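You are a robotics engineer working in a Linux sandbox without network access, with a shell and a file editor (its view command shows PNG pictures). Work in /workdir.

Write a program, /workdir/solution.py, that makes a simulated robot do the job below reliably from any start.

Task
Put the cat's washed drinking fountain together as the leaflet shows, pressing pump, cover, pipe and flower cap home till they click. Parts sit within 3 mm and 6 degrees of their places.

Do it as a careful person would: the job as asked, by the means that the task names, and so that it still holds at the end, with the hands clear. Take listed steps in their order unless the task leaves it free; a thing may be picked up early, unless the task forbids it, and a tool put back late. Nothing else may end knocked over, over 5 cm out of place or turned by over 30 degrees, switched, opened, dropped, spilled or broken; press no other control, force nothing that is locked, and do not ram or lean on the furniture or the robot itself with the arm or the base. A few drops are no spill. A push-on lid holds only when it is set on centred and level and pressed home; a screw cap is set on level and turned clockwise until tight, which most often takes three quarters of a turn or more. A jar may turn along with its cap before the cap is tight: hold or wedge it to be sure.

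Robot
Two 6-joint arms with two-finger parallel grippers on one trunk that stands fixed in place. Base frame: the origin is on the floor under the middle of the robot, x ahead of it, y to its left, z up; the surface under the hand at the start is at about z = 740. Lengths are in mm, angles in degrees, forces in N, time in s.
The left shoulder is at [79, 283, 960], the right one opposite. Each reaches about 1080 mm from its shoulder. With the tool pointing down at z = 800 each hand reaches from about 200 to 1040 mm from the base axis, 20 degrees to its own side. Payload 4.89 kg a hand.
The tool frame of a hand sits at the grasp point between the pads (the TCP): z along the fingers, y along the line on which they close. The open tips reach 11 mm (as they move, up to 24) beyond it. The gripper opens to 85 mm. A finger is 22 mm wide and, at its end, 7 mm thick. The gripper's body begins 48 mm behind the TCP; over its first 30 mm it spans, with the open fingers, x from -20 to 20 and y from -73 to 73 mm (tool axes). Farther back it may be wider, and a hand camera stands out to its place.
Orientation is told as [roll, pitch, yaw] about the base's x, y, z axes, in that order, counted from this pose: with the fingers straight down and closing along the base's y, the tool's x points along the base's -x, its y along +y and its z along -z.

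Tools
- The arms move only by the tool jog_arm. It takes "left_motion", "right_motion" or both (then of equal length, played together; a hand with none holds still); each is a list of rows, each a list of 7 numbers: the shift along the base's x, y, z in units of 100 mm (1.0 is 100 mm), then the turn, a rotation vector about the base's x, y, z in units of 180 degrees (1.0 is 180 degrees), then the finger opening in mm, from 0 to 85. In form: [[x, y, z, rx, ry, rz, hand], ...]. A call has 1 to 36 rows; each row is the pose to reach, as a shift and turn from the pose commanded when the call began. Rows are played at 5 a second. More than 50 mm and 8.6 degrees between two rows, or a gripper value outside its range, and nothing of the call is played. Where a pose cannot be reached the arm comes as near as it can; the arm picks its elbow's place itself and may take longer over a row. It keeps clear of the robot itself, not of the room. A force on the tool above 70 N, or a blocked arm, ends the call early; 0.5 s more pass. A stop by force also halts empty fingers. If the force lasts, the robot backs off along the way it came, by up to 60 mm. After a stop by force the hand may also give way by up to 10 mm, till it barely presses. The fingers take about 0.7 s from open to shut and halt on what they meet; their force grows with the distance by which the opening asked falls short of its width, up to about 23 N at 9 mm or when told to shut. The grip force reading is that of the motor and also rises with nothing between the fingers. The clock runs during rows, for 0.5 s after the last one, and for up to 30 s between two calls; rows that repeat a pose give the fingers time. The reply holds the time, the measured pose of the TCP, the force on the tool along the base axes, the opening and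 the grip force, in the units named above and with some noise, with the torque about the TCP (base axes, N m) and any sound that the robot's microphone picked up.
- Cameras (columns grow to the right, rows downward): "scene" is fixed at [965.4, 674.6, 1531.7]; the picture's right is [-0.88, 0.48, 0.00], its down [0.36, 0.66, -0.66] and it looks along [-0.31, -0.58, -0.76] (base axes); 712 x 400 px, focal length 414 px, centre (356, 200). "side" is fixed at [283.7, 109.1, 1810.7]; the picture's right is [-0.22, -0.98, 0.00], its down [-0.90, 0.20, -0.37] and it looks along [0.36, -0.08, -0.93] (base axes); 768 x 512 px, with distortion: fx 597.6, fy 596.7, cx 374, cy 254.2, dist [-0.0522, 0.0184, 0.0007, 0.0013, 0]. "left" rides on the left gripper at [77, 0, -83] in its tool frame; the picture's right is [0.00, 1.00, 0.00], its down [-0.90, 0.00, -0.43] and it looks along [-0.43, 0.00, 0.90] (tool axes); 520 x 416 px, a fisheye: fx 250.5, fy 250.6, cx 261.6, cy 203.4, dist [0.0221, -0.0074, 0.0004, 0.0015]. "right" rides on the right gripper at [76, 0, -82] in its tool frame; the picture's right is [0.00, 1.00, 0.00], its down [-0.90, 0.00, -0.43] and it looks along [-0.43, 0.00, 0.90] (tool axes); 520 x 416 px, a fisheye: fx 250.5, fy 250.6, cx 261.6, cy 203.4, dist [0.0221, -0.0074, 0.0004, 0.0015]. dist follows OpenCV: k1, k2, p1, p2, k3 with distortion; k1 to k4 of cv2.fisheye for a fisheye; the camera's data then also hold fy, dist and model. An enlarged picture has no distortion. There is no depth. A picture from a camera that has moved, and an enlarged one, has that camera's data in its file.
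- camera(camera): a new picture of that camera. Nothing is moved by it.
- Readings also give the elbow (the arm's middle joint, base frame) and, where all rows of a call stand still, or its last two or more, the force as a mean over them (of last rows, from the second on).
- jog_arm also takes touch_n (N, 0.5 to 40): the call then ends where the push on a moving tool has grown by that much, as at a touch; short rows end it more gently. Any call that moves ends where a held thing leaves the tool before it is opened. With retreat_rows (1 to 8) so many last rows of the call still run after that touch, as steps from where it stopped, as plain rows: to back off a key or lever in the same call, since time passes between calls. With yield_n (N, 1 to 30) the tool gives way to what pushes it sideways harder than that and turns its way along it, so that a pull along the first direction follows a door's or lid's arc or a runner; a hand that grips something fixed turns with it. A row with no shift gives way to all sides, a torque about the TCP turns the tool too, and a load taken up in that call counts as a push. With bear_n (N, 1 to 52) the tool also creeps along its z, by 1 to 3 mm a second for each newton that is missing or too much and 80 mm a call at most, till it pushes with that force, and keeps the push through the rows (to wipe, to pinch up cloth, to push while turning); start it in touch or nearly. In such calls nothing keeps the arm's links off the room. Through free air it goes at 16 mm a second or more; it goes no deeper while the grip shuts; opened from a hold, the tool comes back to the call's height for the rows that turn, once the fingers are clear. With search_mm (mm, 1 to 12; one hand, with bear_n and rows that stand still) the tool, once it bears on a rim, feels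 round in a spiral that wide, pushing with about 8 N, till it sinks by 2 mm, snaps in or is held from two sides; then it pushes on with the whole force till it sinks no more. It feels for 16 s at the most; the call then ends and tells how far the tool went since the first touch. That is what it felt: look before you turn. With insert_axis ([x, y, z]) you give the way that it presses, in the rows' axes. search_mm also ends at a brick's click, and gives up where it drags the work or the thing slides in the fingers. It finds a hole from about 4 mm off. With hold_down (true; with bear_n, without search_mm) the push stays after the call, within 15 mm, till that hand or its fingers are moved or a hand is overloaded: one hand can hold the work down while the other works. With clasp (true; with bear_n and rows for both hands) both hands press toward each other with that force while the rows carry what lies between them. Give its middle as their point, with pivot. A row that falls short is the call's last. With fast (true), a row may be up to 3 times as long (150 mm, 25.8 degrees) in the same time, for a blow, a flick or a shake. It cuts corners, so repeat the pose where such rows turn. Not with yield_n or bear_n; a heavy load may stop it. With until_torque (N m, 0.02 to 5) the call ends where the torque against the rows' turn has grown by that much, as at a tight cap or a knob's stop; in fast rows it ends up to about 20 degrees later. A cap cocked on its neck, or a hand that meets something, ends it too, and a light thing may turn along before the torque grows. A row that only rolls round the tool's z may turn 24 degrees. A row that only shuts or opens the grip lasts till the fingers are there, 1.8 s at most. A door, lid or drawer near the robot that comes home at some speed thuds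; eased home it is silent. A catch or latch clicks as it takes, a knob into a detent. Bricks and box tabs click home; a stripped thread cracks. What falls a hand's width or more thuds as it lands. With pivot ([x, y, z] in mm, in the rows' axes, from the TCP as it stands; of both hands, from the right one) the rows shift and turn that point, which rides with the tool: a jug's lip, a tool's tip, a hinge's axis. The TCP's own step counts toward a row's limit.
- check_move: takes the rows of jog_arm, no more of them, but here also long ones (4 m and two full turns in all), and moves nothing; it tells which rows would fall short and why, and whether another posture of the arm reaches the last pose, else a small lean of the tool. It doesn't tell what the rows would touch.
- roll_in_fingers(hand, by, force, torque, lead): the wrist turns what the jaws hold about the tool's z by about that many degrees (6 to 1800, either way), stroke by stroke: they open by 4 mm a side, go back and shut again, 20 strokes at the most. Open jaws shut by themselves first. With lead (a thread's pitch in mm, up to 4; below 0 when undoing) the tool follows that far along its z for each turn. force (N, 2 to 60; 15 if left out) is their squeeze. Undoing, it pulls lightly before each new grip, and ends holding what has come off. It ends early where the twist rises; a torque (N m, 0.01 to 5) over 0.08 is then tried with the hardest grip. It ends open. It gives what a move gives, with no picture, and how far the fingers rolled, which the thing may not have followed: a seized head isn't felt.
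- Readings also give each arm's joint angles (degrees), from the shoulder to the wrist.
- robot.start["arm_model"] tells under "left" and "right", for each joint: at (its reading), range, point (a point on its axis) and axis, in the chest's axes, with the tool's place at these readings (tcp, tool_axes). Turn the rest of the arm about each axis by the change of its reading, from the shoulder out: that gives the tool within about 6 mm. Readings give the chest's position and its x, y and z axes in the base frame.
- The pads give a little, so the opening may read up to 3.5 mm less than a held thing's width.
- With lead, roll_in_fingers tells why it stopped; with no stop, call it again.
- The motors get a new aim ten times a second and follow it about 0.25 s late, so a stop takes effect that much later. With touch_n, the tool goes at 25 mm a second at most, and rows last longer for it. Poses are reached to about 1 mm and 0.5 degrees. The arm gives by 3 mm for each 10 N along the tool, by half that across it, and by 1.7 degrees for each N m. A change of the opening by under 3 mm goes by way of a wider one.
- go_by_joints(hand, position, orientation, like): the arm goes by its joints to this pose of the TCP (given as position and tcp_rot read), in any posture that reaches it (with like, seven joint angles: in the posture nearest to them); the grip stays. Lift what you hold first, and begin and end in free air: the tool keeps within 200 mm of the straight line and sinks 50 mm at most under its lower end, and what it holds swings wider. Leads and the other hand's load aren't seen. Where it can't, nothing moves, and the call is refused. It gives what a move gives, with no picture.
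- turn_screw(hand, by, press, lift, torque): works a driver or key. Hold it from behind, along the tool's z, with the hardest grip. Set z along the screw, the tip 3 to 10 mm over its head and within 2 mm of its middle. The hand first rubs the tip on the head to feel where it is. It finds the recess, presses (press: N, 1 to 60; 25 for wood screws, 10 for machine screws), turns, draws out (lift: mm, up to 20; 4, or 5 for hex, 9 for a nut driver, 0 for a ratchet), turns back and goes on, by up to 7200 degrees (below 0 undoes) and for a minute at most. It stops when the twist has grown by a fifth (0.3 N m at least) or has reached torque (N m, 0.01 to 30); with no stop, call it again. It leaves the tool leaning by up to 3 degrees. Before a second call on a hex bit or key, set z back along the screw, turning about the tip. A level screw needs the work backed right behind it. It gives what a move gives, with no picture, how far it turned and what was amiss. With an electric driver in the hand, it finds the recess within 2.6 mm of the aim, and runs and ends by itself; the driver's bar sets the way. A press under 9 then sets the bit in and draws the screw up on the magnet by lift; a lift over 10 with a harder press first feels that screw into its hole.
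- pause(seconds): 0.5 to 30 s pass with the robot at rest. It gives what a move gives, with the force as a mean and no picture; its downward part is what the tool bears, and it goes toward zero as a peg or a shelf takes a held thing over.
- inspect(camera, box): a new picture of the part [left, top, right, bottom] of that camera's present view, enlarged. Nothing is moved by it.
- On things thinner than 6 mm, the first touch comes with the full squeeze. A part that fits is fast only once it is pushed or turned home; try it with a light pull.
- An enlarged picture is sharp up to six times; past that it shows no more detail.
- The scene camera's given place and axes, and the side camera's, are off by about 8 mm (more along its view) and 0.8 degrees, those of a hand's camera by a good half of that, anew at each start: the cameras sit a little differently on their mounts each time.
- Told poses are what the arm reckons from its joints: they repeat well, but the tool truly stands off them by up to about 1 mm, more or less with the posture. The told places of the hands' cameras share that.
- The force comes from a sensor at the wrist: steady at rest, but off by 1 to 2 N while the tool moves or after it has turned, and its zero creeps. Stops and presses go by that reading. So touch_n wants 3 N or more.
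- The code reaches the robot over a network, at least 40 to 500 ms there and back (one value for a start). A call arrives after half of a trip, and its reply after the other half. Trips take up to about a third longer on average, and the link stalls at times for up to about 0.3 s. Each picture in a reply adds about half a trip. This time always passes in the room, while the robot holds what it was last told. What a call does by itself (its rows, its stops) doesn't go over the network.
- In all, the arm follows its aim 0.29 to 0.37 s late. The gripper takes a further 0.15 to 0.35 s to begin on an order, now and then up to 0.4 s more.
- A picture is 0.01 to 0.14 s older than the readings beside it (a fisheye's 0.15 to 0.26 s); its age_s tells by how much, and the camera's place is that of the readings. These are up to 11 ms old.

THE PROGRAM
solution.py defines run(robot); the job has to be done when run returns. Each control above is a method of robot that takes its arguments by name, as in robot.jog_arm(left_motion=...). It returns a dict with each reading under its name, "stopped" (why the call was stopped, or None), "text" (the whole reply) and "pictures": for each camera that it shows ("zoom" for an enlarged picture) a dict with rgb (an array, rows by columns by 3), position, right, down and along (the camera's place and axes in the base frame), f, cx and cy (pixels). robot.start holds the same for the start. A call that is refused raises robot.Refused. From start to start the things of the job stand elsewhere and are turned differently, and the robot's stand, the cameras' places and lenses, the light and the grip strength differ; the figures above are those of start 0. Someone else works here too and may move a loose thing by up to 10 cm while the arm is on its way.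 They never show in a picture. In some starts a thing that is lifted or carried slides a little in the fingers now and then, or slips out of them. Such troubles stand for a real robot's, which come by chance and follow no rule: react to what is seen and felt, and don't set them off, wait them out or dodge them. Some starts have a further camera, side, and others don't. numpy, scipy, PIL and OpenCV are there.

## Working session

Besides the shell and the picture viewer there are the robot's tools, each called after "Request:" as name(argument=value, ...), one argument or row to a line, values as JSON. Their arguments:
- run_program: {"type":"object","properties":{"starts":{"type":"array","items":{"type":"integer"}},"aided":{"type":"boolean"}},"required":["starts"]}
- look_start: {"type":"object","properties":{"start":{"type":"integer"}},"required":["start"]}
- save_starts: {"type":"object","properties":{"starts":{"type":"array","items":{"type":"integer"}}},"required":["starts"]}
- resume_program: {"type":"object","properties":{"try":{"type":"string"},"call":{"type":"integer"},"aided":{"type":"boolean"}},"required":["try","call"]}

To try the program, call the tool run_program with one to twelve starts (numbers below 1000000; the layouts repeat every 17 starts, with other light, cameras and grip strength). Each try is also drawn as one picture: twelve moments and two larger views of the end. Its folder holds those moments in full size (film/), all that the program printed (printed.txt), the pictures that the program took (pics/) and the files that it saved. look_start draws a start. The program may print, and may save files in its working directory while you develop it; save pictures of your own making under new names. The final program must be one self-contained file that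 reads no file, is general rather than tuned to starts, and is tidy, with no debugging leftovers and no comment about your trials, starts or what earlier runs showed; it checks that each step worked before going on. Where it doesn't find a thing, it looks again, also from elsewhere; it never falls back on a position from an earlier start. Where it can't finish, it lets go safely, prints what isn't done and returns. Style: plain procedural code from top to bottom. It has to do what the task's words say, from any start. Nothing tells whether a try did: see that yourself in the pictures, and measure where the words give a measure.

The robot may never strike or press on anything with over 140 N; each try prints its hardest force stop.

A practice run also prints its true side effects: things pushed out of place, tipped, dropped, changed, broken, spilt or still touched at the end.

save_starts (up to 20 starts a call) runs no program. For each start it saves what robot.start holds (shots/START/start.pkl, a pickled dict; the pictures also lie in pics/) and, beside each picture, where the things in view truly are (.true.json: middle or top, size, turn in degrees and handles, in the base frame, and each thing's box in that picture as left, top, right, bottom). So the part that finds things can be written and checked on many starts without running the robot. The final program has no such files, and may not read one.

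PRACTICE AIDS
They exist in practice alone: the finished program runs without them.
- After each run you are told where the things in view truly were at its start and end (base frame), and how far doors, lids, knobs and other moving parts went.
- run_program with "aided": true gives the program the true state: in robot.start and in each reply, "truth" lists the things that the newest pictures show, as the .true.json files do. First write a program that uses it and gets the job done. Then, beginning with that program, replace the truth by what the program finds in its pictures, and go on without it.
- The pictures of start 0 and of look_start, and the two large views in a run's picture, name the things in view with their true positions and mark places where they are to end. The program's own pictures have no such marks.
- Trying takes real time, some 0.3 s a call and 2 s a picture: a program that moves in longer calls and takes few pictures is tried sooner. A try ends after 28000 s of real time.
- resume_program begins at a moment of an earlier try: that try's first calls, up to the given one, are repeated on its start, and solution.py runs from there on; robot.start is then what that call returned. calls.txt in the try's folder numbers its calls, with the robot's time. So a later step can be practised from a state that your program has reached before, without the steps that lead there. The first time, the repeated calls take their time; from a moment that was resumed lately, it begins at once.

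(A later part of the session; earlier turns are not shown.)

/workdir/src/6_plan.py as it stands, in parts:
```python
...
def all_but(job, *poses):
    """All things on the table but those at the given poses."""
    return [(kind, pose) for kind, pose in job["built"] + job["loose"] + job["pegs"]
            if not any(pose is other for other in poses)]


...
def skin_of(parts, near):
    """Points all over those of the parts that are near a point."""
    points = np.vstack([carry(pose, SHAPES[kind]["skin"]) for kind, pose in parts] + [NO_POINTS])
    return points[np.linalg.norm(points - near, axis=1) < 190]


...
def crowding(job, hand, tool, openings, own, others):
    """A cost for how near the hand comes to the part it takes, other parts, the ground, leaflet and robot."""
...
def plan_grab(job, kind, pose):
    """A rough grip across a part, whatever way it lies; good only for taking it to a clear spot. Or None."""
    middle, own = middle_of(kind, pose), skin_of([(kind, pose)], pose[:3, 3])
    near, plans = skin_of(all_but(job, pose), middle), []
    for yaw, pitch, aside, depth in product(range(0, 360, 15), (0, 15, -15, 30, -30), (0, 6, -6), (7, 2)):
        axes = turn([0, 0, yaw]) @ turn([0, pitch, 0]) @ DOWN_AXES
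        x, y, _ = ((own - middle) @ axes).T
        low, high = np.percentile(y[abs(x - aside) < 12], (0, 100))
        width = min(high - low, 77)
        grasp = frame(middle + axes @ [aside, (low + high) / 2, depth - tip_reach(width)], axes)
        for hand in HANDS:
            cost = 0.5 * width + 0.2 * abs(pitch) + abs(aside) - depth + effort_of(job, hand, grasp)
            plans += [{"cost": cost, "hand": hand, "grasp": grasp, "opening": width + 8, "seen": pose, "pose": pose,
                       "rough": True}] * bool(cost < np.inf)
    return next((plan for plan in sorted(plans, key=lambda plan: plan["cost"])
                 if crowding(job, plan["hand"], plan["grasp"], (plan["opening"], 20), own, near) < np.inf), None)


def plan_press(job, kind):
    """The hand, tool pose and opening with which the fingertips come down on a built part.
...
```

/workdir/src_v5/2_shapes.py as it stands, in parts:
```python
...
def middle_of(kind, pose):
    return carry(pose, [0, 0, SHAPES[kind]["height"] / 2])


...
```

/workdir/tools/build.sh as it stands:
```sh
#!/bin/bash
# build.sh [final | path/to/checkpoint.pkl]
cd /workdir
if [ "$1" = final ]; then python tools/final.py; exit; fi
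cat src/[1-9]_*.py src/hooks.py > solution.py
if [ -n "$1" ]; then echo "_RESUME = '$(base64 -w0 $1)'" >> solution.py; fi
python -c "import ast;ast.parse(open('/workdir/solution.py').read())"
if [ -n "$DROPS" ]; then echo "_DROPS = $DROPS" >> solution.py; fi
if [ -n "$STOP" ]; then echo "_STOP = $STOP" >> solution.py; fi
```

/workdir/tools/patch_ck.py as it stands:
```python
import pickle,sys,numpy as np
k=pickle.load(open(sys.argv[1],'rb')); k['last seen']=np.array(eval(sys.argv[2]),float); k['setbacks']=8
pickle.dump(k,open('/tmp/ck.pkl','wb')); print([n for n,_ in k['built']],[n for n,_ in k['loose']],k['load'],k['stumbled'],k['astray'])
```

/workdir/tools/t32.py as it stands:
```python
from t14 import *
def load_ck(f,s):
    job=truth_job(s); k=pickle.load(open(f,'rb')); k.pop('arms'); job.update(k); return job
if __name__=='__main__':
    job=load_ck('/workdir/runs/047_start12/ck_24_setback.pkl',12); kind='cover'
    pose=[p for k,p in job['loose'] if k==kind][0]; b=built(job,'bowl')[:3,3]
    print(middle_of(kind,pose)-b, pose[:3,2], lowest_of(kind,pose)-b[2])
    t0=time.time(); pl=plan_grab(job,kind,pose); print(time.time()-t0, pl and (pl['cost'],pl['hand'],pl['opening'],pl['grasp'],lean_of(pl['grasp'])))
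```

View /workdir/v/a.png

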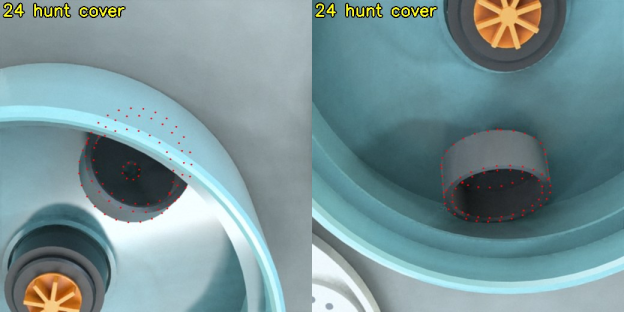

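```bash
cd /workdir; python - <<'EOF'
p='src/6_plan.py'; s=open(p).read()
s=s.replace('''    middle, own = middle_of(kind, pose), skin_of([(kind, pose)], pose[:3, 3])
    near, plans = skin_of(all_but(job, pose), middle), []
    for yaw, pitch, aside, depth in product(range(0, 360, 15), (0, 15, -15, 30, -30), (0, 6, -6), (7, 2)):
''','''    own, near = skin_of([(kind, pose)], pose[:3, 3]), skin_of(all_but(job, pose), pose[:3, 3])
    middle, plans = own.mean(0), []
    for yaw, pitch, aside, depth in product(range(0, 360, 15), range(-45, 46, 15), (0, 6, -6), (9, 5, 1)):
''').replace('(plan["opening"], 20), own','(plan["opening"], plan["opening"] - 14), own')
open(p,'w').write(s)
EOF
sed -n '/^def plan_grab/,/^def plan_press/p' src/6_plan.py; cd tools; python t32.py
```

```text
def plan_grab(job, kind, pose):
    """A rough grip across a part, whatever way it lies; good only for taking it to a clear spot. Or None."""
    own, near = skin_of([(kind, pose)], pose[:3, 3]), skin_of(all_but(job, pose), pose[:3, 3])
    middle, plans = own.mean(0), []
    for yaw, pitch, aside, depth in product(range(0, 360, 15), range(-45, 46, 15), (0, 6, -6), (9, 5, 1)):
        axes = turn([0, 0, yaw]) @ turn([0, pitch, 0]) @ DOWN_AXES
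        x, y, _ = ((own - middle) @ axes).T
        low, high = np.percentile(y[abs(x - aside) < 12], (0, 100))
        width = min(high - low, 77)
        grasp = frame(middle + axes @ [aside, (low + high) / 2, depth - tip_reach(width)], axes)
        for hand in HANDS:
            cost = 0.5 * width + 0.2 * abs(pitch) + abs(aside) - depth + effort_of(job, hand, grasp)
            plans += [{"cost": cost, "hand": hand, "grasp": grasp, "opening": width + 8, "seen": pose, "pose": pose,
                       "rough": True}] * bool(cost < np.inf)
    return next((plan for plan in sorted(plans, key=lambda plan: plan["cost"])
                 if crowding(job, plan["hand"], plan["grasp"], (plan["opening"], plan["opening"] - 14), own, near) < np.inf), None)


def plan_press(job, kind):
[ 9.56 55.67 16.68] [ 0.02 -0.63 -0.78] 2.6304005219101327
3.9086194038391113 (np.float64(41.314294914898184), 'right', np.float64(49.42818638287987), array([[   0.22,    0.97,    0.13,  724.43],
       [   0.84,   -0.26,    0.48, -190.27],
       [   0.5 ,    0.  ,   -0.87,  785.6 ],
       [   0.  ,    0.  ,    0.  ,    1.  ]]), np.float64(29.999999999999993))
```

```bash
cd /workdir; python - <<'EOF'
p='src/6_plan.py'; s=open(p).read()
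old=s[s.index('    return next((plan for plan in sorted(plans'):s.index('def plan_press(')]
new='''    for plan in sorted(plans, key=lambda plan: plan["cost"]):
        if crowding(job, plan["hand"], plan["grasp"], plan["opening"] - np.array([0, 14]), own, near) < np.inf:
            return plan
    return None


'''
s=s.replace(old,new).replace('''        low, high = np.percentile(y[abs(x - aside) < 12], (0, 100))
''','''        low, high = np.sort(y[abs(x - aside) < 12])[[0, -1]]
''')
open(p,'w').write(s)
EOF
cd tools; python t32.py | head -2; cd ..; python tools/patch_ck.py runs/047_start12/ck_24_setback.pkl "[737,-221,850]"; python - <<'EOF'
import pickle
k=pickle.load(open('/tmp/ck.pkl','rb')); k.update(astray=False,stumbled=False); pickle.dump(k,open('/tmp/ck.pkl','wb'))
EOF
STOP=3 tools/build.sh /tmp/ck.pkl
```

```text
[ 9.56 55.67 16.68] [ 0.02 -0.63 -0.78] 2.6304005219101327
3.753176689147949 (np.float64(41.314294914898184), 'right', np.float64(49.42818638287987), array([[   0.22,    0.97,    0.13,  724.43],
['bowl', 'motor', 'impeller'] ['tray', 'lid', 'ring', 'collar', 'cap', 'pod', 'pipe', 'pod', 'pod', 'sleeve', 'cover'] None True True
```

Request:
resume_program(
  try="042_start12",
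  call=122,
  aided=true,
)

```text
start 12: the program ran to its end; ended at 535 s after 128 calls; force stops 0; side effects: none; picture: runs/048_start12/film.png
truly, at the start (base frame, mm): pump impeller middle [590.0, -30.0, 753.0], turned 172.0 degrees; foam sleeve middle [459.0, -216.0, 767.0], turned 159.0 degrees; filter tray middle [861.0, -90.0, 761.0], turned -135.0 degrees; carbon filter pod middle [964.0, 136.0, 747.0], turned 46.0 degrees; carbon filter pod middle [745.0, 94.0, 758.0], turned 79.0 degrees; carbon filter pod middle [339.0, -368.0, 759.0], turned -121.0 degrees; fountain lid middle [576.0, -378.0, 765.0], turned -135.0 degrees; leaf collar middle [883.0, 115.0, 759.0], turned 51.0 degrees; petal ring middle [470.0, -468.0, 759.0], turned -43.0 degrees; pump motor middle [704.0, 35.0, 765.0], turned -12.0 degrees; pump cover middle [646.0, -86.0, 765.0], turned 91.0 degrees; riser pipe middle [433.0, -295.0, 794.0], turned -135.0 degrees; flower cap middle [589.0, -105.0, 760.0], turned 48.0 degrees; fountain bowl middle [719.0, -231.0, 788.0], turned -135.0 degrees; fountain parts board middle [682.0, -194.0, 754.0], turned -135.0 degrees; cat fountain leaflet middle [987.0, -369.0, 873.0], turned -151.0 degrees
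truly, at the end (base frame, mm): pump impeller middle [719.0, -231.0, 779.0], turned 148.0 degrees; foam sleeve middle [459.0, -216.0, 767.0], turned 159.0 degrees; filter tray middle [861.0, -90.0, 761.0], turned -135.0 degrees; carbon filter pod middle [964.0, 136.0, 747.0], turned 46.0 degrees; carbon filter pod middle [745.0, 95.0, 757.0], turned 79.0 degrees; carbon filter pod middle [339.0, -368.0, 759.0], turned -121.0 degrees; fountain lid middle [576.0, -378.0, 765.0], turned -135.0 degrees; leaf collar middle [883.0, 115.0, 759.0], turned 52.0 degrees; petal ring middle [470.0, -468.0, 759.0], turned -42.0 degrees; pump motor middle [719.0, -231.0, 771.0], turned -41.0 degrees; pump cover middle [719.0, -231.0, 794.0], turned -25.0 degrees; riser pipe middle [433.0, -295.0, 794.0], turned -135.0 degrees; flower cap middle [589.0, -105.0, 760.0], turned 48.0 degrees
The fountain is put together.
sim 534.5 cpu 118 calls 126
```

```bash
cd /workdir; grep -v -E "found " runs/048_start12/log.txt | cut -c1-200 | head -60
```

```text
[0 0s] plan cover right 41.3 lean 30 pitch 112 49.43
[2 242s] loose cover 0.45 [ 729.01 -167.38  783.05] 144.5
[4 244s] loose cover 0.45 [ 728.89 -167.17  783.01] 145.1
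[7 252s] gripped cover 39.9 36.7 miss [-0.34 -0.29  0.26]
[9 256s] aside cover [ 564.15 -214.09  792.97] False lean 0
[11 263s]    jog {'touch_n': 6} F [-0.1, 0.1, 0.9] w 39.3 z 794.0 {'stopped': 'stopped in row 21 (right hand): the force on the tool changed by as mu'}
[30 282s] checkpoint survey
[30 282s]   truth fountain bowl [719.0, -231.0, 788.0] [752.0, 824.0] tilt 0 yaw -135.0 bowl [719.0, -231.0, 788.0]
[30 282s] cand cover 53 [(0.58, 556.0, -249.0, 767.0, 145), (0.57, 557.0, -249.0, 767.0, 145), (0.4, 861.0, -11.0, 816.0, 31), (0.4, 862.0, -126.0, 793.0, 162), (0.39, 815.0, -74.0, 794.0, 36), (0.37,
[35 324s] cand cover 2 [(0.54, 557.0, -249.0, 765.0, 144), (0.46, 558.0, -249.0, 763.0, 142), (0.45, 557.0, -249.0, 766.0, 146), (0.45, 555.0, -254.0, 770.0, 168), (0.36, 554.0, -254.0, 761.0, 174), (
[35 324s] hunt cover [ 556. -249.  767.] [(0.46, 557.0, -248.0, 764.0, 142), (0.4, 557.0, -249.0, 765.0, 145), (0.4, 557.0, -247.0, 767.0, 140), (0.2, 557.0, -248.0, 769.0, 144)]
[35 324s] plan cover right 22.9 lean 22 pitch 120 53.7
[37 332s] loose cover 0.43 [ 554.47 -256.64  774.32] 146.0
[39 334s] loose cover 0.44 [ 554.28 -256.57  776.35] 144.8
[42 342s] gripped cover 38.9 36.9 miss [-0.45  0.16 -0.35]
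[45 344s] held cover 0.59 [ 4.92 -0.1  20.1 ] moved [ 0.57  0.36 -0.14] [ 0.04 -2.95  0.08]
[45 344s] aside cover [ 554.04 -229.3   792.42] 90 lean 27
[47 354s]    jog {'touch_n': 6} F [0.2, 0.3, 0.3] w 38.9 z 791.3 {'stopped': 'stopped in row 21 (right hand): the force on the tool changed by as mu'}
[66 372s] checkpoint survey
[66 372s]   truth fountain bowl [719.0, -231.0, 788.0] [752.0, 824.0] tilt 0 yaw -135.0 bowl [719.0, -231.0, 788.0]
[66 372s] cand cover 64 [(0.42, 787.0, -116.0, 792.0, 162), (0.41, 792.0, -112.0, 783.0, 161), (0.4, 701.0, -228.0, 809.0, 25), (0.39, 698.0, -228.0, 815.0, 24), (0.37, 877.0, -105.0, 791.0, 152), (0.
[71 415s] cand cover 2 [(0.33, 811.0, -117.0, 797.0, 160), (0.33, 812.0, -119.0, 803.0, 165), (0.31, 799.0, -89.0, 823.0, 157), (0.3, 809.0, -118.0, 802.0, 133), (0.27, 804.0, -91.0, 811.0, 30), (0.27
[71 415s] hunt cover [ 787. -116.  792.] [(0.13, 808.0, -115.0, 803.0, 128), (0.13, 812.0, -120.0, 793.0, 133), (0.12, 803.0, -96.0, 799.0, 132), (0.09, 804.0, -90.0, 794.0, 153)]
[75 429s] cand cover 58 [(0.52, 564.0, -213.0, 768.0, 92), (0.51, 564.0, -211.0, 764.0, 89), (0.5, 564.0, -211.0, 764.0, 89), (0.5, 564.0, -213.0, 768.0, 92), (0.49, 564.0, -212.0, 766.0, 88), (0.49, 
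[75 429s] hunt cover [ 556. -226.  762.] [(0.44, 563.0, -214.0, 770.0, 91), (0.43, 563.0, -214.0, 770.0, 89), (0.43, 563.0, -214.0, 770.0, 89), (0.43, 563.0, -214.0, 770.0, 88)]
[75 429s] plan cover right 46.6 lean 45 pitch 48 53.7
[77 449s] loose cover 0.69 [ 554.58 -224.49  772.7 ] 90.2
[79 452s] loose cover 0.63 [ 554.54 -225.1   772.51] 90.2
[82 459s] gripped cover 39.6 36.5 miss [0.4  0.   0.47]
[85 462s] held cover 0.81 [ 8.    0.04 30.6 ] moved [-0.12 -0.42  0.31] [ 0.51  0.49 -0.56]
[85 462s] aside cover [ 549.44 -204.45  778.65] 0 lean 48
[87 472s]    jog {'touch_n': 6} F [0.4, -0.8, 0.7] w 39.6 z 778.1 {'stopped': 'stopped in row 22 (right hand): the force on the tool changed by as mu'}
[90 478s] plan cover right 12.3 lean 0 pitch 0 53.7
[92 482s] loose cover 0.6 [ 564.01 -214.53  752.13] 0.0
[94 484s] loose cover 0.71 [ 564.05 -214.52  751.68] 0.0
[97 492s] gripped cover 39.3 36.5 miss [-0.06  0.33 -0.04]
[100 495s] held cover 0.85 [-0.23 -0.07 25.29] moved [-0.28  0.11 -0.24] [ 0.26 -0.1   0.  ]
[102 498s] sight bowl 0.46 [-0.25  0.53  0.18] [ 719.31 -231.08  752.6 ]
[103 498s] mate motor 0.8 [ 0.05 -0.02 -0.38] [ 0.02 -0.18  0.  ]
[105 501s] settle [ 0.19 -0.54  0.  ] [ 0.11 -0.54] [ 0.05 -0.21  0.  ]
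[106 503s] settle [-0.21 -0.34 -0.  ] [-0.19 -0.34] [ 0.05 -0.21  0.  ]
[107 505s] settle [-0.01 -0.54 -0.  ] [ 0.01 -0.54] [ 0.05 -0.21  0.  ]
[108 506s] settle [-0.31 -0.04  0.  ] [-0.29 -0.04] [ 0.05 -0.21  0.  ]
[110 510s] held cover 0.84 [-0.17 -0.08 25.22] moved [ 0.06 -0.01 -0.07] [-0.02  0.01 -0.  ]
[110 510s] lined up cover [ 0.25 -0.17  6.88] 0.2
[121 525s]    jog {} F [-1.4, 0.1, 3.0] w 39.3 z 805.3 {'heard': 'snap'}
[121 525s] ease cover 1:0.0/0.0/0.0@0.2,0.3,-0.4 2:0.0/-0.0/-0.0@0.1,-0.1,-0.3 3:0.1/0.0/-0.1@-0.1,-0.0,-0.4 4:-0.4/0.1/-0.2@0.1,-0.1,-0.4 5:-0.4/0.3/-0.2@-0.2,-0.1,-0.4 6:-0.4/0.2/-0.0@-0.3,-0.2,-0.5
[121 525s] down cover [-0.15  0.17 -0.52]
[125 531s] placed cover 0.82 [ 0.02 -0.02 -0.11] 0.1 0
[125 531s] checkpoint cover
[125 531s]   truth pump cover [719.0, -231.0, 794.0] [780.0, 807.0] tilt 0 yaw -25.0 bowl [719.0, -231.0, 788.0]
```

```bash
cd /workdir; rm -rf src_v6; cp -r src src_v6; tools/build.sh; tail -2 solution.py | cut -c1-100
```

```text
        note(traceback.format_exc()); print(traceback.format_exc()[-120:])
    print('sim', _STATE['t'], 'cpu', round(time.process_time() - t0), 'calls', _STATE['calls'])
```

Request:
run_program(
  starts=[100,101,102,103,104,105,106,107,108,109,110,111],
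  aided=false,
)

```text
start 100: the program ran to its end; ended at 1272 s after 672 calls; force stops 0; side effects: none; picture: runs/049_start100/film.png
truly, at the start (base frame, mm): pump impeller middle [542.0, 85.0, 765.0], turned -172.0 degrees; foam sleeve middle [395.0, -76.0, 767.0], turned 27.0 degrees; filter tray middle [805.0, 39.0, 761.0], turned -143.0 degrees; carbon filter pod middle [845.0, 324.0, 747.0], turned -100.0 degrees; carbon filter pod middle [471.0, 52.0, 754.0], turned 131.0 degrees; carbon filter pod middle [250.0, -231.0, 759.0], turned 53.0 degrees; fountain lid middle [506.0, -237.0, 765.0], turned -135.0 degrees; leaf collar middle [781.0, 242.0, 759.0], turned 150.0 degrees; petal ring middle [400.0, -371.0, 759.0], turned 178.0 degrees; pump motor middle [694.0, 123.0, 765.0], turned -135.0 degrees; pump cover middle [501.0, -18.0, 765.0], turned -138.0 degrees; riser pipe middle [362.0, -154.0, 794.0], turned -135.0 degrees; flower cap middle [592.0, 66.0, 760.0], turned 26.0 degrees; fountain bowl middle [648.0, -90.0, 788.0], turned -135.0 degrees; fountain parts board middle [612.0, -53.0, 754.0], turned -135.0 degrees; cat fountain leaflet middle [885.0, -184.0, 873.0], turned -135.0 degrees
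truly, at the end (base frame, mm): pump impeller middle [649.0, -90.0, 779.0], turned 165.0 degrees; foam sleeve middle [649.0, -89.0, 777.0], turned 14.0 degrees; filter tray middle [649.0, -90.0, 813.0], turned -135.0 degrees; carbon filter pod middle [682.0, -123.0, 814.0], turned -129.0 degrees; carbon filter pod middle [605.0, -102.0, 814.0], turned 138.0 degrees; carbon filter pod middle [661.0, -45.0, 814.0], turned 55.0 degrees; fountain lid middle [649.0, -89.0, 831.0], turned -120.0 degrees; leaf collar middle [646.0, -82.0, 851.0], turned 105.0 degrees; petal ring middle [648.0, -90.0, 865.0], turned -135.0 degrees; pump motor middle [648.0, -90.0, 771.0], turned -149.0 degrees; pump cover middle [648.0, -90.0, 794.0], turned -154.0 degrees; riser pipe middle [648.0, -90.0, 838.0], turned -135.0 degrees; flower cap middle [648.0, -90.0, 881.0], turned -3.0 degrees
Setback: the impeller isn't where it was
The fountain is put together.
sim 1271.4 cpu 187 calls 672

start 101: the program ran to its end; ended at 973 s after 592 calls; force stops 0; side effects: none; picture: runs/049_start101/film.png
truly, at the start (base frame, mm): pump impeller middle [471.0, -106.0, 753.0], turned 155.0 degrees; foam sleeve middle [576.0, -100.0, 767.0], turned 106.0 degrees; filter tray middle [942.0, -28.0, 761.0], turned -45.0 degrees; carbon filter pod middle [1006.0, 132.0, 755.0], turned 129.0 degrees; carbon filter pod middle [816.0, 28.0, 759.0], turned 5.0 degrees; carbon filter pod middle [348.0, -280.0, 759.0], turned -169.0 degrees; fountain lid middle [576.0, -308.0, 765.0], turned -135.0 degrees; leaf collar middle [953.0, 215.0, 751.0], turned 96.0 degrees; petal ring middle [428.0, -367.0, 759.0], turned -135.0 degrees; pump motor middle [749.0, 181.0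, 760.0], turned 173.0 degrees; pump cover middle [684.0, 13.0, 765.0], turned -144.0 degrees; riser pipe middle [433.0, -225.0, 794.0], turned -135.0 degrees; flower cap middle [628.0, -13.0, 760.0], turned -39.0 degrees; fountain bowl middle [719.0, -161.0, 788.0], turned -135.0 degrees; fountain parts board middle [682.0, -124.0, 754.0], turned -135.0 degrees; cat fountain leaflet middle [849.0, -379.0, 873.0], turned -127.0 degrees
truly, at the end (base frame, mm): pump impeller middle [719.0, -160.0, 779.0], turned 163.0 degrees; foam sleeve middle [719.0, -161.0, 777.0], turned 105.0 degrees; filter tray middle [720.0, -160.0, 813.0], turned -15.0 degrees; carbon filter pod middle [753.0, -192.0, 814.0], turned 69.0 degrees; carbon filter pod middle [676.0, -172.0, 814.0], turned 14.0 degrees; carbon filter pod middle [732.0, -116.0, 814.0], turned -146.0 degrees; fountain lid middle [720.0, -161.0, 831.0], turned -120.0 degrees; leaf collar middle [717.0, -153.0, 851.0], turned 105.0 degrees; petal ring middle [719.0, -160.0, 865.0], turned -135.0 degrees; pump motor middle [719.0, -160.0, 771.0], turned 147.0 degrees; pump cover middle [719.0, -160.0, 794.0], turned -158.0 degrees; riser pipe middle [719.0, -160.0, 838.0], turned -135.0 degrees; flower cap middle [719.0, -160.0, 881.0], turned -55.0 degrees
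The fountain is put together.
sim 973.1 cpu 86 calls 592

start 102: the program ran to its end; ended at 1665 s after 927 calls; force stops 0; side effects: none; picture: runs/049_start102/film.png
truly, at the start (base frame, mm): pump impeller middle [651.0, 184.0, 765.0], turned 81.0 degrees; foam sleeve middle [440.0, -43.0, 767.0], turned -100.0 degrees; filter tray middle [858.0, 95.0, 761.0], turned 159.0 degrees; carbon filter pod middle [677.0, 252.0, 755.0], turned 39.0 degrees; carbon filter pod middle [839.0, 392.0, 747.0], turned -130.0 degrees; carbon filter pod middle [325.0, -157.0, 759.0], turned 143.0 degrees; fountain lid middle [541.0, -202.0, 765.0], turned -135.0 degrees; leaf collar middle [916.0, 287.0, 756.0], turned 65.0 degrees; petal ring middle [399.0, -277.0, 759.0], turned -99.0 degrees; pump motor middle [711.0, 162.0, 765.0], turned -83.0 degrees; pump cover middle [536.0, 102.0, 762.0], turned 146.0 degrees; riser pipe middle [398.0, -119.0, 794.0], turned -135.0 degrees; flower cap middle [618.0, 130.0, 760.0], turned 47.0 degrees; fountain bowl middle [684.0, -55.0, 788.0], turned -135.0 degrees; fountain parts board middle [647.0, -18.0, 754.0], turned -135.0 degrees
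truly, at the end (base frame, mm): pump impeller middle [683.0, -55.0, 779.0], turned 60.0 degrees; foam sleeve middle [684.0, -55.0, 777.0], turned -116.0 degrees; filter tray middle [683.0, -56.0, 813.0], turned 105.0 degrees; carbon filter pod middle [716.0, -88.0, 814.0], turned 6.0 degrees; carbon filter pod middle [695.0, -12.0, 814.0], turned -162.0 degrees; carbon filter pod middle [640.0, -68.0, 814.0], turned -165.0 degrees; fountain lid middle [684.0, -55.0, 831.0], turned -120.0 degrees; leaf collar middle [691.0, -57.0, 851.0], turned -14.0 degrees; petal ring middle [683.0, -55.0, 865.0], turned -76.0 degrees; pump motor middle [684.0, -55.0, 771.0], turned -97.0 degrees; pump cover middle [684.0, -55.0, 794.0], turned 129.0 degrees; riser pipe middle [684.0, -55.0, 838.0], turned -135.0 degrees; flower cap middle [684.0, -55.0, 881.0], turned 31.0 degrees
Setback: the sleeve wasn't found
Setback: the left arm was stopped: stopped in row 11 (left hand): the held thing left the tool; the commanded pose is now the measured one
The fountain is put together.
sim 1665.3 cpu 157 calls 927

start 103: the program ran to its end; ended at 1103 s after 632 calls; force stops 0; side effects: none; picture: runs/049_start103/film.png
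truly, at the start (base frame, mm): pump impeller middle [666.0, 35.0, 765.0], turned 16.0 degrees; foam sleeve middle [590.0, -3.0, 767.0], turned -16.0 degrees; filter tray middle [861.0, -19.0, 761.0], turned -135.0 degrees; carbon filter pod middle [1010.0, 163.0, 747.0], turned 126.0 degrees; carbon filter pod middle [910.0, 214.0, 758.0], turned -48.0 degrees; carbon filter pod middle [389.0, -205.0, 759.0], turned 43.0 degrees; fountain lid middle [590.0, -303.0, 765.0], turned -40.0 degrees; leaf collar middle [713.0, 129.0, 759.0], turned 78.0 degrees; petal ring middle [412.0, -376.0, 759.0], turned -114.0 degrees; pump motor middle [854.0, 282.0, 759.0], turned -20.0 degrees; pump cover middle [434.0, -137.0, 761.0], turned 67.0 degrees; riser pipe middle [433.0, -225.0, 794.0], turned -135.0 degrees; flower cap middle [769.0, 195.0, 754.0], turned 151.0 degrees; fountain bowl middle [719.0, -161.0, 788.0], turned -135.0 degrees; fountain parts board middle [682.0, -124.0, 754.0], turned -135.0 degrees
truly, at the end (base frame, mm): pump impeller middle [719.0, -161.0, 779.0], turned 2.0 degrees; foam sleeve middle [720.0, -161.0, 777.0], turned -30.0 degrees; filter tray middle [719.0, -161.0, 813.0], turned -135.0 degrees; carbon filter pod middle [751.0, -193.0, 814.0], turned 69.0 degrees; carbon filter pod middle [730.0, -116.0, 814.0], turned -137.0 degrees; carbon filter pod middle [675.0, -172.0, 814.0], turned 49.0 degrees; fountain lid middle [720.0, -160.0, 831.0], turned -30.0 degrees; leaf collar middle [717.0, -152.0, 851.0], turned 105.0 degrees; petal ring middle [718.0, -160.0, 865.0], turned -135.0 degrees; pump motor middle [719.0, -161.0, 771.0], turned -154.0 degrees; pump cover middle [719.0, -161.0, 794.0], turned 56.0 degrees; riser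 pipe middle [719.0, -161.0, 838.0], turned -135.0 degrees; flower cap middle [719.0, -160.0, 881.0], turned 4.0 degrees
Setback: the motor isn't where it was
The fountain is put together.
sim 1103.2 cpu 182 calls 632

start 104: the program ran to its end; ended at 1015 s after 583 calls; force stops 0; side effects: none; picture: runs/049_start104/film.png
truly, at the start (base frame, mm): pump impeller middle [853.0, 288.0, 753.0], turned 145.0 degrees; foam sleeve middle [463.0, -76.0, 767.0], turned 68.0 degrees; filter tray middle [825.0, 16.0, 761.0], turned -135.0 degrees; carbon filter pod middle [781.0, 212.0, 759.0], turned 139.0 degrees; carbon filter pod middle [987.0, 186.0, 747.0], turned -168.0 degrees; carbon filter pod middle [315.0, -224.0, 759.0], turned 71.0 degrees; fountain lid middle [541.0, -272.0, 765.0], turned -135.0 degrees; leaf collar middle [886.0, 215.0, 759.0], turned 137.0 degrees; petal ring middle [437.0, -399.0, 759.0], turned -164.0 degrees; pump motor middle [682.0, 136.0, 765.0], turned 50.0 degrees; pump cover middle [520.0, -23.0, 765.0], turned 117.0 degrees; riser pipe middle [398.0, -189.0, 794.0], turned -135.0 degrees; flower cap middle [565.0, 46.0, 760.0], turned -58.0 degrees; fountain bowl middle [684.0, -125.0, 788.0], turned -135.0 degrees; fountain parts board middle [647.0, -89.0, 754.0], turned -135.0 degrees; cat fountain leaflet middle [945.0, -275.0, 873.0], turned -124.0 degrees
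truly, at the end (base frame, mm): pump impeller middle [684.0, -125.0, 779.0], turned 118.0 degrees; foam sleeve middle [684.0, -125.0, 777.0], turned 67.0 degrees; filter tray middle [684.0, -125.0, 813.0], turned -135.0 degrees; carbon filter pod middle [640.0, -137.0, 814.0], turned 124.0 degrees; carbon filter pod middle [717.0, -157.0, 814.0], turned 163.0 degrees; carbon filter pod middle [696.0, -81.0, 814.0], turned 86.0 degrees; fountain lid middle [685.0, -125.0, 831.0], turned -120.0 degrees; leaf collar middle [683.0, -118.0, 851.0], turned 104.0 degrees; petal ring middle [684.0, -125.0, 865.0], turned -135.0 degrees; pump motor middle [684.0, -125.0, 771.0], turned 35.0 degrees; pump cover middle [684.0, -125.0, 794.0], turned 118.0 degrees; riser pipe middle [684.0, -125.0, 838.0], turned -120.0 degrees; flower cap middle [684.0, -125.0, 881.0], turned -73.0 degrees
The fountain is put together.
sim 1014.6 cpu 105 calls 583

start 105: the program ran to its end; ended at 829 s after 567 calls; force stops 0; side effects: none; picture: runs/049_start105/film.png
truly, at the start (base frame, mm): pump impeller middle [410.0, 566.0, 765.0], turned -112.0 degrees; foam sleeve middle [555.0, -88.0, 767.0], turned 123.0 degrees; filter tray middle [522.0, 495.0, 761.0], turned -90.0 degrees; carbon filter pod middle [307.0, 327.0, 756.0], turned 119.0 degrees; carbon filter pod middle [345.0, 619.0, 759.0], turned -129.0 degrees; carbon filter pod middle [330.0, -6.0, 759.0], turned 123.0 degrees; fountain lid middle [525.0, 90.0, 765.0], turned -90.0 degrees; leaf collar middle [447.0, 724.0, 751.0], turned 78.0 degrees; petal ring middle [462.0, -57.0, 759.0], turned -90.0 degrees; pump motor middle [397.0, 503.0, 765.0], turned -101.0 degrees; pump cover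 middle [401.0, 209.0, 765.0], turned -11.0 degrees; riser pipe middle [365.0, 47.0, 794.0], turned -90.0 degrees; flower cap middle [390.0, 405.0, 760.0], turned 138.0 degrees; fountain bowl middle [522.0, 295.0, 788.0], turned -90.0 degrees; fountain parts board middle [470.0, 295.0, 754.0], turned -90.0 degrees
truly, at the end (base frame, mm): pump impeller middle [522.0, 295.0, 779.0], turned -148.0 degrees; foam sleeve middle [523.0, 294.0, 777.0], turned 154.0 degrees; filter tray middle [523.0, 295.0, 813.0], turned -90.0 degrees; carbon filter pod middle [501.0, 335.0, 814.0], turned -106.0 degrees; carbon filter pod middle [500.0, 254.0, 814.0], turned -145.0 degrees; carbon filter pod middle [568.0, 294.0, 814.0], turned 168.0 degrees; fountain lid middle [523.0, 295.0, 831.0], turned -75.0 degrees; leaf collar middle [529.0, 298.0, 851.0], turned 28.0 degrees; petal ring middle [522.0, 295.0, 865.0], turned -30.0 degrees; pump motor middle [522.0, 295.0, 771.0], turned -130.0 degrees; pump cover middle [522.0, 295.0, 794.0], turned 4.0 degrees; riser pipe middle [522.0, 295.0, 838.0], turned -60.0 degrees; flower cap middle [522.0, 295.0, 881.0], turned 110.0 degrees; fountain bowl middle [522.0, 295.0, 788.0], turned -90.0 degrees; fountain parts board middle [470.0, 295.0, 754.0], turned -90.0 degrees
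The fountain is put together.
sim 828.5 cpu 72 calls 567

start 106: the program ran to its end; ended at 925 s after 629 calls; force stops 0; side effects: none; picture: runs/049_start106/film.png
truly, at the start (base frame, mm): pump impeller middle [519.0, -57.0, 753.0], turned 144.0 degrees; foam sleeve middle [496.0, -425.0, 767.0], turned -153.0 degrees; filter tray middle [861.0, -19.0, 761.0], turned -135.0 degrees; carbon filter pod middle [661.0, 32.0, 759.0], turned 83.0 degrees; carbon filter pod middle [976.0, 89.0, 759.0], turned 47.0 degrees; carbon filter pod middle [314.0, -289.0, 759.0], turned -43.0 degrees; fountain lid middle [549.0, -284.0, 765.0], turned -134.0 degrees; leaf collar middle [914.0, 236.0, 753.0], turned 92.0 degrees; petal ring middle [428.0, -367.0, 759.0], turned -135.0 degrees; pump motor middle [809.0, 126.0, 765.0], turned 145.0 degrees; pump cover middle [575.0, 6.0, 761.0], turned -25.0 degrees; riser pipe middle [433.0, -225.0, 794.0], turned -135.0 degrees; flower cap middle [493.0, -169.0, 760.0], turned -142.0 degrees; fountain bowl middle [719.0, -161.0, 788.0], turned -135.0 degrees; fountain parts board middle [682.0, -124.0, 754.0], turned -135.0 degrees; cat fountain leaflet middle [817.0, -408.0, 873.0], turned -131.0 degrees
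truly, at the end (base frame, mm): pump impeller middle [718.0, -161.0, 779.0], turned 139.0 degrees; foam sleeve middle [719.0, -160.0, 777.0], turned -122.0 degrees; filter tray middle [719.0, -160.0, 813.0], turned -135.0 degrees; carbon filter pod middle [675.0, -172.0, 814.0], turned 69.0 degrees; carbon filter pod middle [752.0, -193.0, 814.0], turned 18.0 degrees; carbon filter pod middle [731.0, -115.0, 814.0], turned -29.0 degrees; fountain lid middle [720.0, -161.0, 831.0], turned -120.0 degrees; leaf collar middle [717.0, -153.0, 851.0], turned 104.0 degrees; petal ring middle [718.0, -161.0, 865.0], turned -135.0 degrees; pump motor middle [719.0, -161.0, 771.0], turned 130.0 degrees; pump cover middle [719.0, -161.0, 794.0], turned -159.0 degrees; riser pipe middle [719.0, -161.0, 838.0], turned -135.0 degrees; flower cap middle [719.0, -161.0, 881.0], turned -172.0 degrees
Setback: the pod isn't where it was
Setback: the right arm was stopped: stopped in row 2 (right hand): the held thing left the tool; the commanded pose is now the measured one
The fountain is put together.
sim 925.1 cpu 94 calls 629

start 107: the program ran to its end; ended at 1809 s after 914 calls; force stops 0; side effects: none; picture: runs/049_start107/film.png
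truly, at the start (base frame, mm): pump impeller middle [672.0, 105.0, 753.0], turned -154.0 degrees; foam sleeve middle [635.0, 18.0, 767.0], turned -52.0 degrees; filter tray middle [835.0, -12.0, 761.0], turned 53.0 degrees; carbon filter pod middle [904.0, 221.0, 758.0], turned -160.0 degrees; carbon filter pod middle [965.0, 78.0, 759.0], turned -53.0 degrees; carbon filter pod middle [344.0, -325.0, 759.0], turned -24.0 degrees; fountain lid middle [607.0, -332.0, 765.0], turned 132.0 degrees; leaf collar middle [1010.0, 174.0, 747.0], turned 93.0 degrees; petal ring middle [474.0, -430.0, 759.0], turned 51.0 degrees; pump motor middle [576.0, -64.0, 765.0], turned -112.0 degrees; pump cover middle [489.0, -66.0, 753.0], turned 66.0 degrees; riser pipe middle [433.0, -225.0, 794.0], turned -135.0 degrees; flower cap middle [527.0, -190.0, 760.0], turned -8.0 degrees; fountain bowl middle [719.0, -161.0, 788.0], turned -135.0 degrees; cat fountain leaflet middle [895.0, -369.0, 873.0], turned -127.0 degrees; fountain parts board middle [682.0, -124.0, 754.0], turned -135.0 degrees
truly, at the end (base frame, mm): pump impeller middle [718.0, -161.0, 779.0], turned -165.0 degrees; foam sleeve middle [718.0, -161.0, 777.0], turned -53.0 degrees; filter tray middle [720.0, -160.0, 813.0], turned 105.0 degrees; carbon filter pod middle [753.0, -192.0, 814.0], turned 54.0 degrees; carbon filter pod middle [675.0, -173.0, 814.0], turned -48.0 degrees; carbon filter pod middle [732.0, -116.0, 814.0], turned -22.0 degrees; fountain lid middle [720.0, -161.0, 831.0], turned 150.0 degrees; leaf collar middle [717.0, -153.0, 851.0], turned 106.0 degrees; petal ring middle [719.0, -161.0, 865.0], turned 45.0 degrees; pump motor middle [719.0, -161.0, 771.0], turned -112.0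 degrees; pump cover middle [719.0, -161.0, 794.0], turned 56.0 degrees; riser pipe middle [719.0, -161.0, 838.0], turned -120.0 degrees; flower cap middle [719.0, -161.0, 881.0], turned -23.0 degrees
Setback: the pod isn't where it was
The fountain is put together.
sim 1809.2 cpu 114 calls 914

start 108: the program ran to its end; ended at 945 s after 602 calls; force stops 0; side effects: none; picture: runs/049_start108/film.png
truly, at the start (base frame, mm): pump impeller middle [557.0, 50.0, 753.0], turned 78.0 degrees; foam sleeve middle [409.0, -95.0, 765.0], turned -115.0 degrees; filter tray middle [825.0, 16.0, 761.0], turned -135.0 degrees; carbon filter pod middle [970.0, 201.0, 747.0], turned 58.0 degrees; carbon filter pod middle [601.0, 103.0, 755.0], turned 63.0 degrees; carbon filter pod middle [308.0, -291.0, 759.0], turned 119.0 degrees; fountain lid middle [543.0, -256.0, 765.0], turned -129.0 degrees; leaf collar middle [736.0, 122.0, 759.0], turned 47.0 degrees; petal ring middle [427.0, -369.0, 759.0], turned -65.0 degrees; pump motor middle [576.0, -44.0, 765.0], turned -114.0 degrees; pump cover middle [503.0, -68.0, 765.0], turned -180.0 degrees; riser pipe middle [398.0, -189.0, 794.0], turned -135.0 degrees; flower cap middle [781.0, 216.0, 760.0], turned 106.0 degrees; cat fountain leaflet middle [851.0, -335.0, 873.0], turned -139.0 degrees; fountain bowl middle [684.0, -125.0, 788.0], turned -135.0 degrees; fountain parts board middle [647.0, -89.0, 754.0], turned -135.0 degrees
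truly, at the end (base frame, mm): pump impeller middle [684.0, -125.0, 779.0], turned 72.0 degrees; foam sleeve middle [684.0, -125.0, 777.0], turned -98.0 degrees; filter tray middle [684.0, -125.0, 813.0], turned -135.0 degrees; carbon filter pod middle [717.0, -157.0, 814.0], turned 30.0 degrees; carbon filter pod middle [641.0, -137.0, 814.0], turned 64.0 degrees; carbon filter pod middle [696.0, -81.0, 814.0], turned -165.0 degrees; fountain lid middle [684.0, -125.0, 831.0], turned -120.0 degrees; leaf collar middle [692.0, -127.0, 851.0], turned -13.0 degrees; petal ring middle [684.0, -125.0, 865.0], turned -74.0 degrees; pump motor middle [684.0, -125.0, 771.0], turned -114.0 degrees; pump cover middle [684.0, -125.0, 794.0], turned -180.0 degrees; riser pipe middle [684.0, -125.0, 838.0], turned -120.0 degrees; flower cap middle [684.0, -125.0, 881.0], turned 91.0 degrees
Setback: the collar has slipped
The fountain is put together.
sim 944.5 cpu 93 calls 602

start 109: the program ran to its end; ended at 1080 s after 595 calls; force stops 0; side effects: none; picture: runs/049_start109/film.png
truly, at the start (base frame, mm): pump impeller middle [603.0, 36.0, 749.0], turned 65.0 degrees; foam sleeve middle [481.0, -115.0, 767.0], turned 159.0 degrees; filter tray middle [790.0, -90.0, 761.0], turned -135.0 degrees; carbon filter pod middle [689.0, -1.0, 759.0], turned -163.0 degrees; carbon filter pod middle [585.0, -76.0, 759.0], turned 152.0 degrees; carbon filter pod middle [332.0, -405.0, 759.0], turned -159.0 degrees; fountain lid middle [506.0, -378.0, 765.0], turned -135.0 degrees; leaf collar middle [912.0, 4.0, 759.0], turned -75.0 degrees; petal ring middle [404.0, -510.0, 759.0], turned 34.0 degrees; pump motor middle [841.0, 85.0, 765.0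], turned -117.0 degrees; pump cover middle [231.0, -323.0, 753.0], turned -60.0 degrees; riser pipe middle [362.0, -295.0, 794.0], turned -135.0 degrees; flower cap middle [548.0, -155.0, 760.0], turned 142.0 degrees; fountain bowl middle [648.0, -231.0, 788.0], turned -135.0 degrees; fountain parts board middle [612.0, -195.0, 754.0], turned -135.0 degrees; cat fountain leaflet middle [817.0, -451.0, 873.0], turned -134.0 degrees
truly, at the end (base frame, mm): pump impeller middle [648.0, -231.0, 779.0], turned 28.0 degrees; foam sleeve middle [648.0, -231.0, 777.0], turned 144.0 degrees; filter tray middle [648.0, -231.0, 813.0], turned -135.0 degrees; carbon filter pod middle [681.0, -263.0, 814.0], turned 166.0 degrees; carbon filter pod middle [604.0, -242.0, 814.0], turned 138.0 degrees; carbon filter pod middle [660.0, -187.0, 814.0], turned -84.0 degrees; fountain lid middle [649.0, -231.0, 831.0], turned -120.0 degrees; leaf collar middle [643.0, -237.0, 851.0], turned -135.0 degrees; petal ring middle [649.0, -231.0, 865.0], turned 43.0 degrees; pump motor middle [648.0, -231.0, 771.0], turned -147.0 degrees; pump cover middle [648.0, -231.0, 794.0], turned -45.0 degrees; riser pipe middle [648.0, -231.0, 838.0], turned -135.0 degrees; flower cap middle [649.0, -231.0, 881.0], turned 172.0 degrees
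The fountain is put together.
sim 1079.9 cpu 88 calls 595

start 110: the program ran to its end; ended at 876 s after 573 calls; force stops 0; side effects: none; picture: runs/049_start110/film.png
truly, at the start (base frame, mm): pump impeller middle [494.0, 17.0, 753.0], turned 149.0 degrees; foam sleeve middle [452.0, -392.0, 767.0], turned -10.0 degrees; filter tray middle [923.0, 52.0, 761.0], turned -42.0 degrees; carbon filter pod middle [846.0, 233.0, 759.0], turned -68.0 degrees; carbon filter pod middle [748.0, 161.0, 759.0], turned -135.0 degrees; carbon filter pod middle [317.0, -214.0, 759.0], turned -17.0 degrees; fountain lid middle [541.0, -272.0, 765.0], turned -135.0 degrees; leaf collar middle [959.0, 212.0, 751.0], turned 124.0 degrees; petal ring middle [454.0, -123.0, 759.0], turned 170.0 degrees; pump motor middle [701.0, 88.0, 765.0], turned -1.0 degrees; pump cover middle [514.0, -73.0, 765.0], turned -135.0 degrees; riser pipe middle [398.0, -189.0, 794.0], turned -135.0 degrees; flower cap middle [814.0, 166.0, 760.0], turned -39.0 degrees; fountain bowl middle [684.0, -125.0, 788.0], turned -135.0 degrees; fountain parts board middle [647.0, -89.0, 754.0], turned -135.0 degrees; cat fountain leaflet middle [838.0, -351.0, 873.0], turned -147.0 degrees
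truly, at the end (base frame, mm): pump impeller middle [684.0, -125.0, 779.0], turned 150.0 degrees; foam sleeve middle [684.0, -125.0, 777.0], turned 19.0 degrees; filter tray middle [684.0, -125.0, 813.0], turned -15.0 degrees; carbon filter pod middle [696.0, -81.0, 814.0], turned -145.0 degrees; carbon filter pod middle [640.0, -137.0, 814.0], turned -135.0 degrees; carbon filter pod middle [716.0, -157.0, 814.0], turned 29.0 degrees; fountain lid middle [685.0, -125.0, 831.0], turned -120.0 degrees; leaf collar middle [681.0, -117.0, 851.0], turned 106.0 degrees; petal ring middle [683.0, -124.0, 865.0], turned 166.0 degrees; pump motor middle [684.0, -125.0, 771.0], turned -16.0 degrees; pump cover middle [684.0, -125.0, 794.0], turned -135.0 degrees; riser pipe middle [684.0, -125.0, 838.0], turned -135.0 degrees; flower cap middle [684.0, -125.0, 881.0], turned -69.0 degrees
The fountain is put together.
sim 875.6 cpu 80 calls 573

start 111: the program ran to its end; ended at 867 s after 582 calls; force stops 0; side effects: none; picture: runs/049_start111/film.png
truly, at the start (base frame, mm): pump impeller middle [928.0, 183.0, 765.0], turned -169.0 degrees; foam sleeve middle [491.0, -96.0, 767.0], turned -135.0 degrees; filter tray middle [817.0, 107.0, 761.0], turned -47.0 degrees; carbon filter pod middle [731.0, 206.0, 759.0], turned 34.0 degrees; carbon filter pod middle [1030.0, 198.0, 747.0], turned -176.0 degrees; carbon filter pod middle [327.0, -177.0, 756.0], turned -129.0 degrees; fountain lid middle [576.0, -237.0, 765.0], turned -135.0 degrees; leaf collar middle [896.0, 335.0, 747.0], turned -56.0 degrees; petal ring middle [433.0, -340.0, 759.0], turned -29.0 degrees; pump motor middle [589.0, 61.0, 765.0], turned 25.0 degrees;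 pump cover middle [388.0, -203.0, 765.0], turned -29.0 degrees; riser pipe middle [433.0, -154.0, 794.0], turned -135.0 degrees; flower cap middle [627.0, -6.0, 760.0], turned -108.0 degrees; fountain bowl middle [719.0, -90.0, 788.0], turned -135.0 degrees; cat fountain leaflet middle [817.0, -304.0, 873.0], turned -136.0 degrees; fountain parts board middle [682.0, -53.0, 754.0], turned -135.0 degrees
truly, at the end (base frame, mm): pump impeller middle [719.0, -90.0, 779.0], turned -92.0 degrees; foam sleeve middle [720.0, -90.0, 777.0], turned -123.0 degrees; filter tray middle [720.0, -90.0, 813.0], turned -15.0 degrees; carbon filter pod middle [675.0, -102.0, 814.0], turned 34.0 degrees; carbon filter pod middle [752.0, -122.0, 814.0], turned 139.0 degrees; carbon filter pod middle [731.0, -45.0, 814.0], turned -21.0 degrees; fountain lid middle [720.0, -90.0, 831.0], turned -120.0 degrees; leaf collar middle [714.0, -96.0, 851.0], turned -134.0 degrees; petal ring middle [719.0, -90.0, 865.0], turned -15.0 degrees; pump motor middle [719.0, -90.0, 771.0], turned 25.0 degrees; pump cover middle [719.0, -90.0, 794.0], turned 16.0 degrees; riser pipe middle [719.0, -90.0, 838.0], turned -120.0 degrees; flower cap middle [719.0, -90.0, 881.0], turned -109.0 degrees
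The fountain is put together.
sim 866.7 cpu 84 calls 582
```

```bash
cd /workdir; for s in $(seq 100 111); do f=runs/049_start$s/log.txt; echo "== $s snaps $(grep -c "'heard': '.*snap" $f) pops $(grep -c "'heard': '.*pop" $f) other: $(grep -o "'heard': '[^']*'" $f | sort | uniq -c | tr '\n' ' ') nudges $(grep -c nudge $f) aside $(grep -c ' aside ' $f) hunts $(grep -c ' hunt ' $f)"; grep -E "SETBACK|pop" $f | cut -c1-170; done
```

```text
== 100 snaps 4 pops 0 other:       4 'heard': 'snap'  nudges 0 aside 2 hunts 7
[83 203s] SETBACK the impeller isn't where it was
== 101 snaps 4 pops 0 other:       4 'heard': 'snap'  nudges 0 aside 1 hunts 0
== 102 snaps 5 pops 1 other:       1 'heard': 'pop'       5 'heard': 'snap'  nudges 0 aside 5 hunts 3
[154 316s] SETBACK the sleeve wasn't found
[389 728s] SETBACK the left arm was stopped: stopped in row 11 (left hand): the held thing left the tool; the commanded pose is now the measured one
[506 930s]    jog {} F [0.4, 0.4, -1.4] w 28.8 z 906.5 {'heard': 'pop'}
[506 930s] run lid 0.2/0.0/0.1@0.0,0.1 -0.1/0.2/0.0@0.0,0.0 pop
== 103 snaps 4 pops 0 other:       4 'heard': 'snap'  nudges 0 aside 1 hunts 3
[50 129s] SETBACK the motor isn't where it was
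== 104 snaps 4 pops 0 other:       4 'heard': 'snap'  nudges 0 aside 0 hunts 2
== 105 snaps 4 pops 0 other:       4 'heard': 'snap'  nudges 0 aside 0 hunts 0
== 106 snaps 4 pops 0 other:       4 'heard': 'snap'  nudges 0 aside 0 hunts 0
[379 572s] SETBACK the pod isn't where it was
[524 788s] SETBACK the right arm was stopped: stopped in row 2 (right hand): the held thing left the tool; the commanded pose is now the measured one
== 107 snaps 5 pops 1 other:       1 'heard': 'pop'       5 'heard': 'snap'  nudges 1 aside 5 hunts 0
[371 744s] SETBACK the pod isn't where it was
[477 946s]    jog {} F [0.2, -0.4, -2.0] w 30.0 z 905.6 {'heard': 'pop'}
[477 946s] run lid 0.1/0.3/0.1@0.4,0.0 -0.8/0.3/1.4@0.3,-0.3 pop
== 108 snaps 4 pops 0 other:       4 'heard': 'snap'  nudges 0 aside 0 hunts 1
[467 749s] SETBACK the collar has slipped
== 109 snaps 4 pops 0 other:       4 'heard': 'snap'  nudges 0 aside 1 hunts 1
== 110 snaps 4 pops 0 other:       4 'heard': 'snap'  nudges 0 aside 0 hunts 0
== 111 snaps 4 pops 0 other:       4 'heard': 'snap'  nudges 0 aside 1 hunts 0
```

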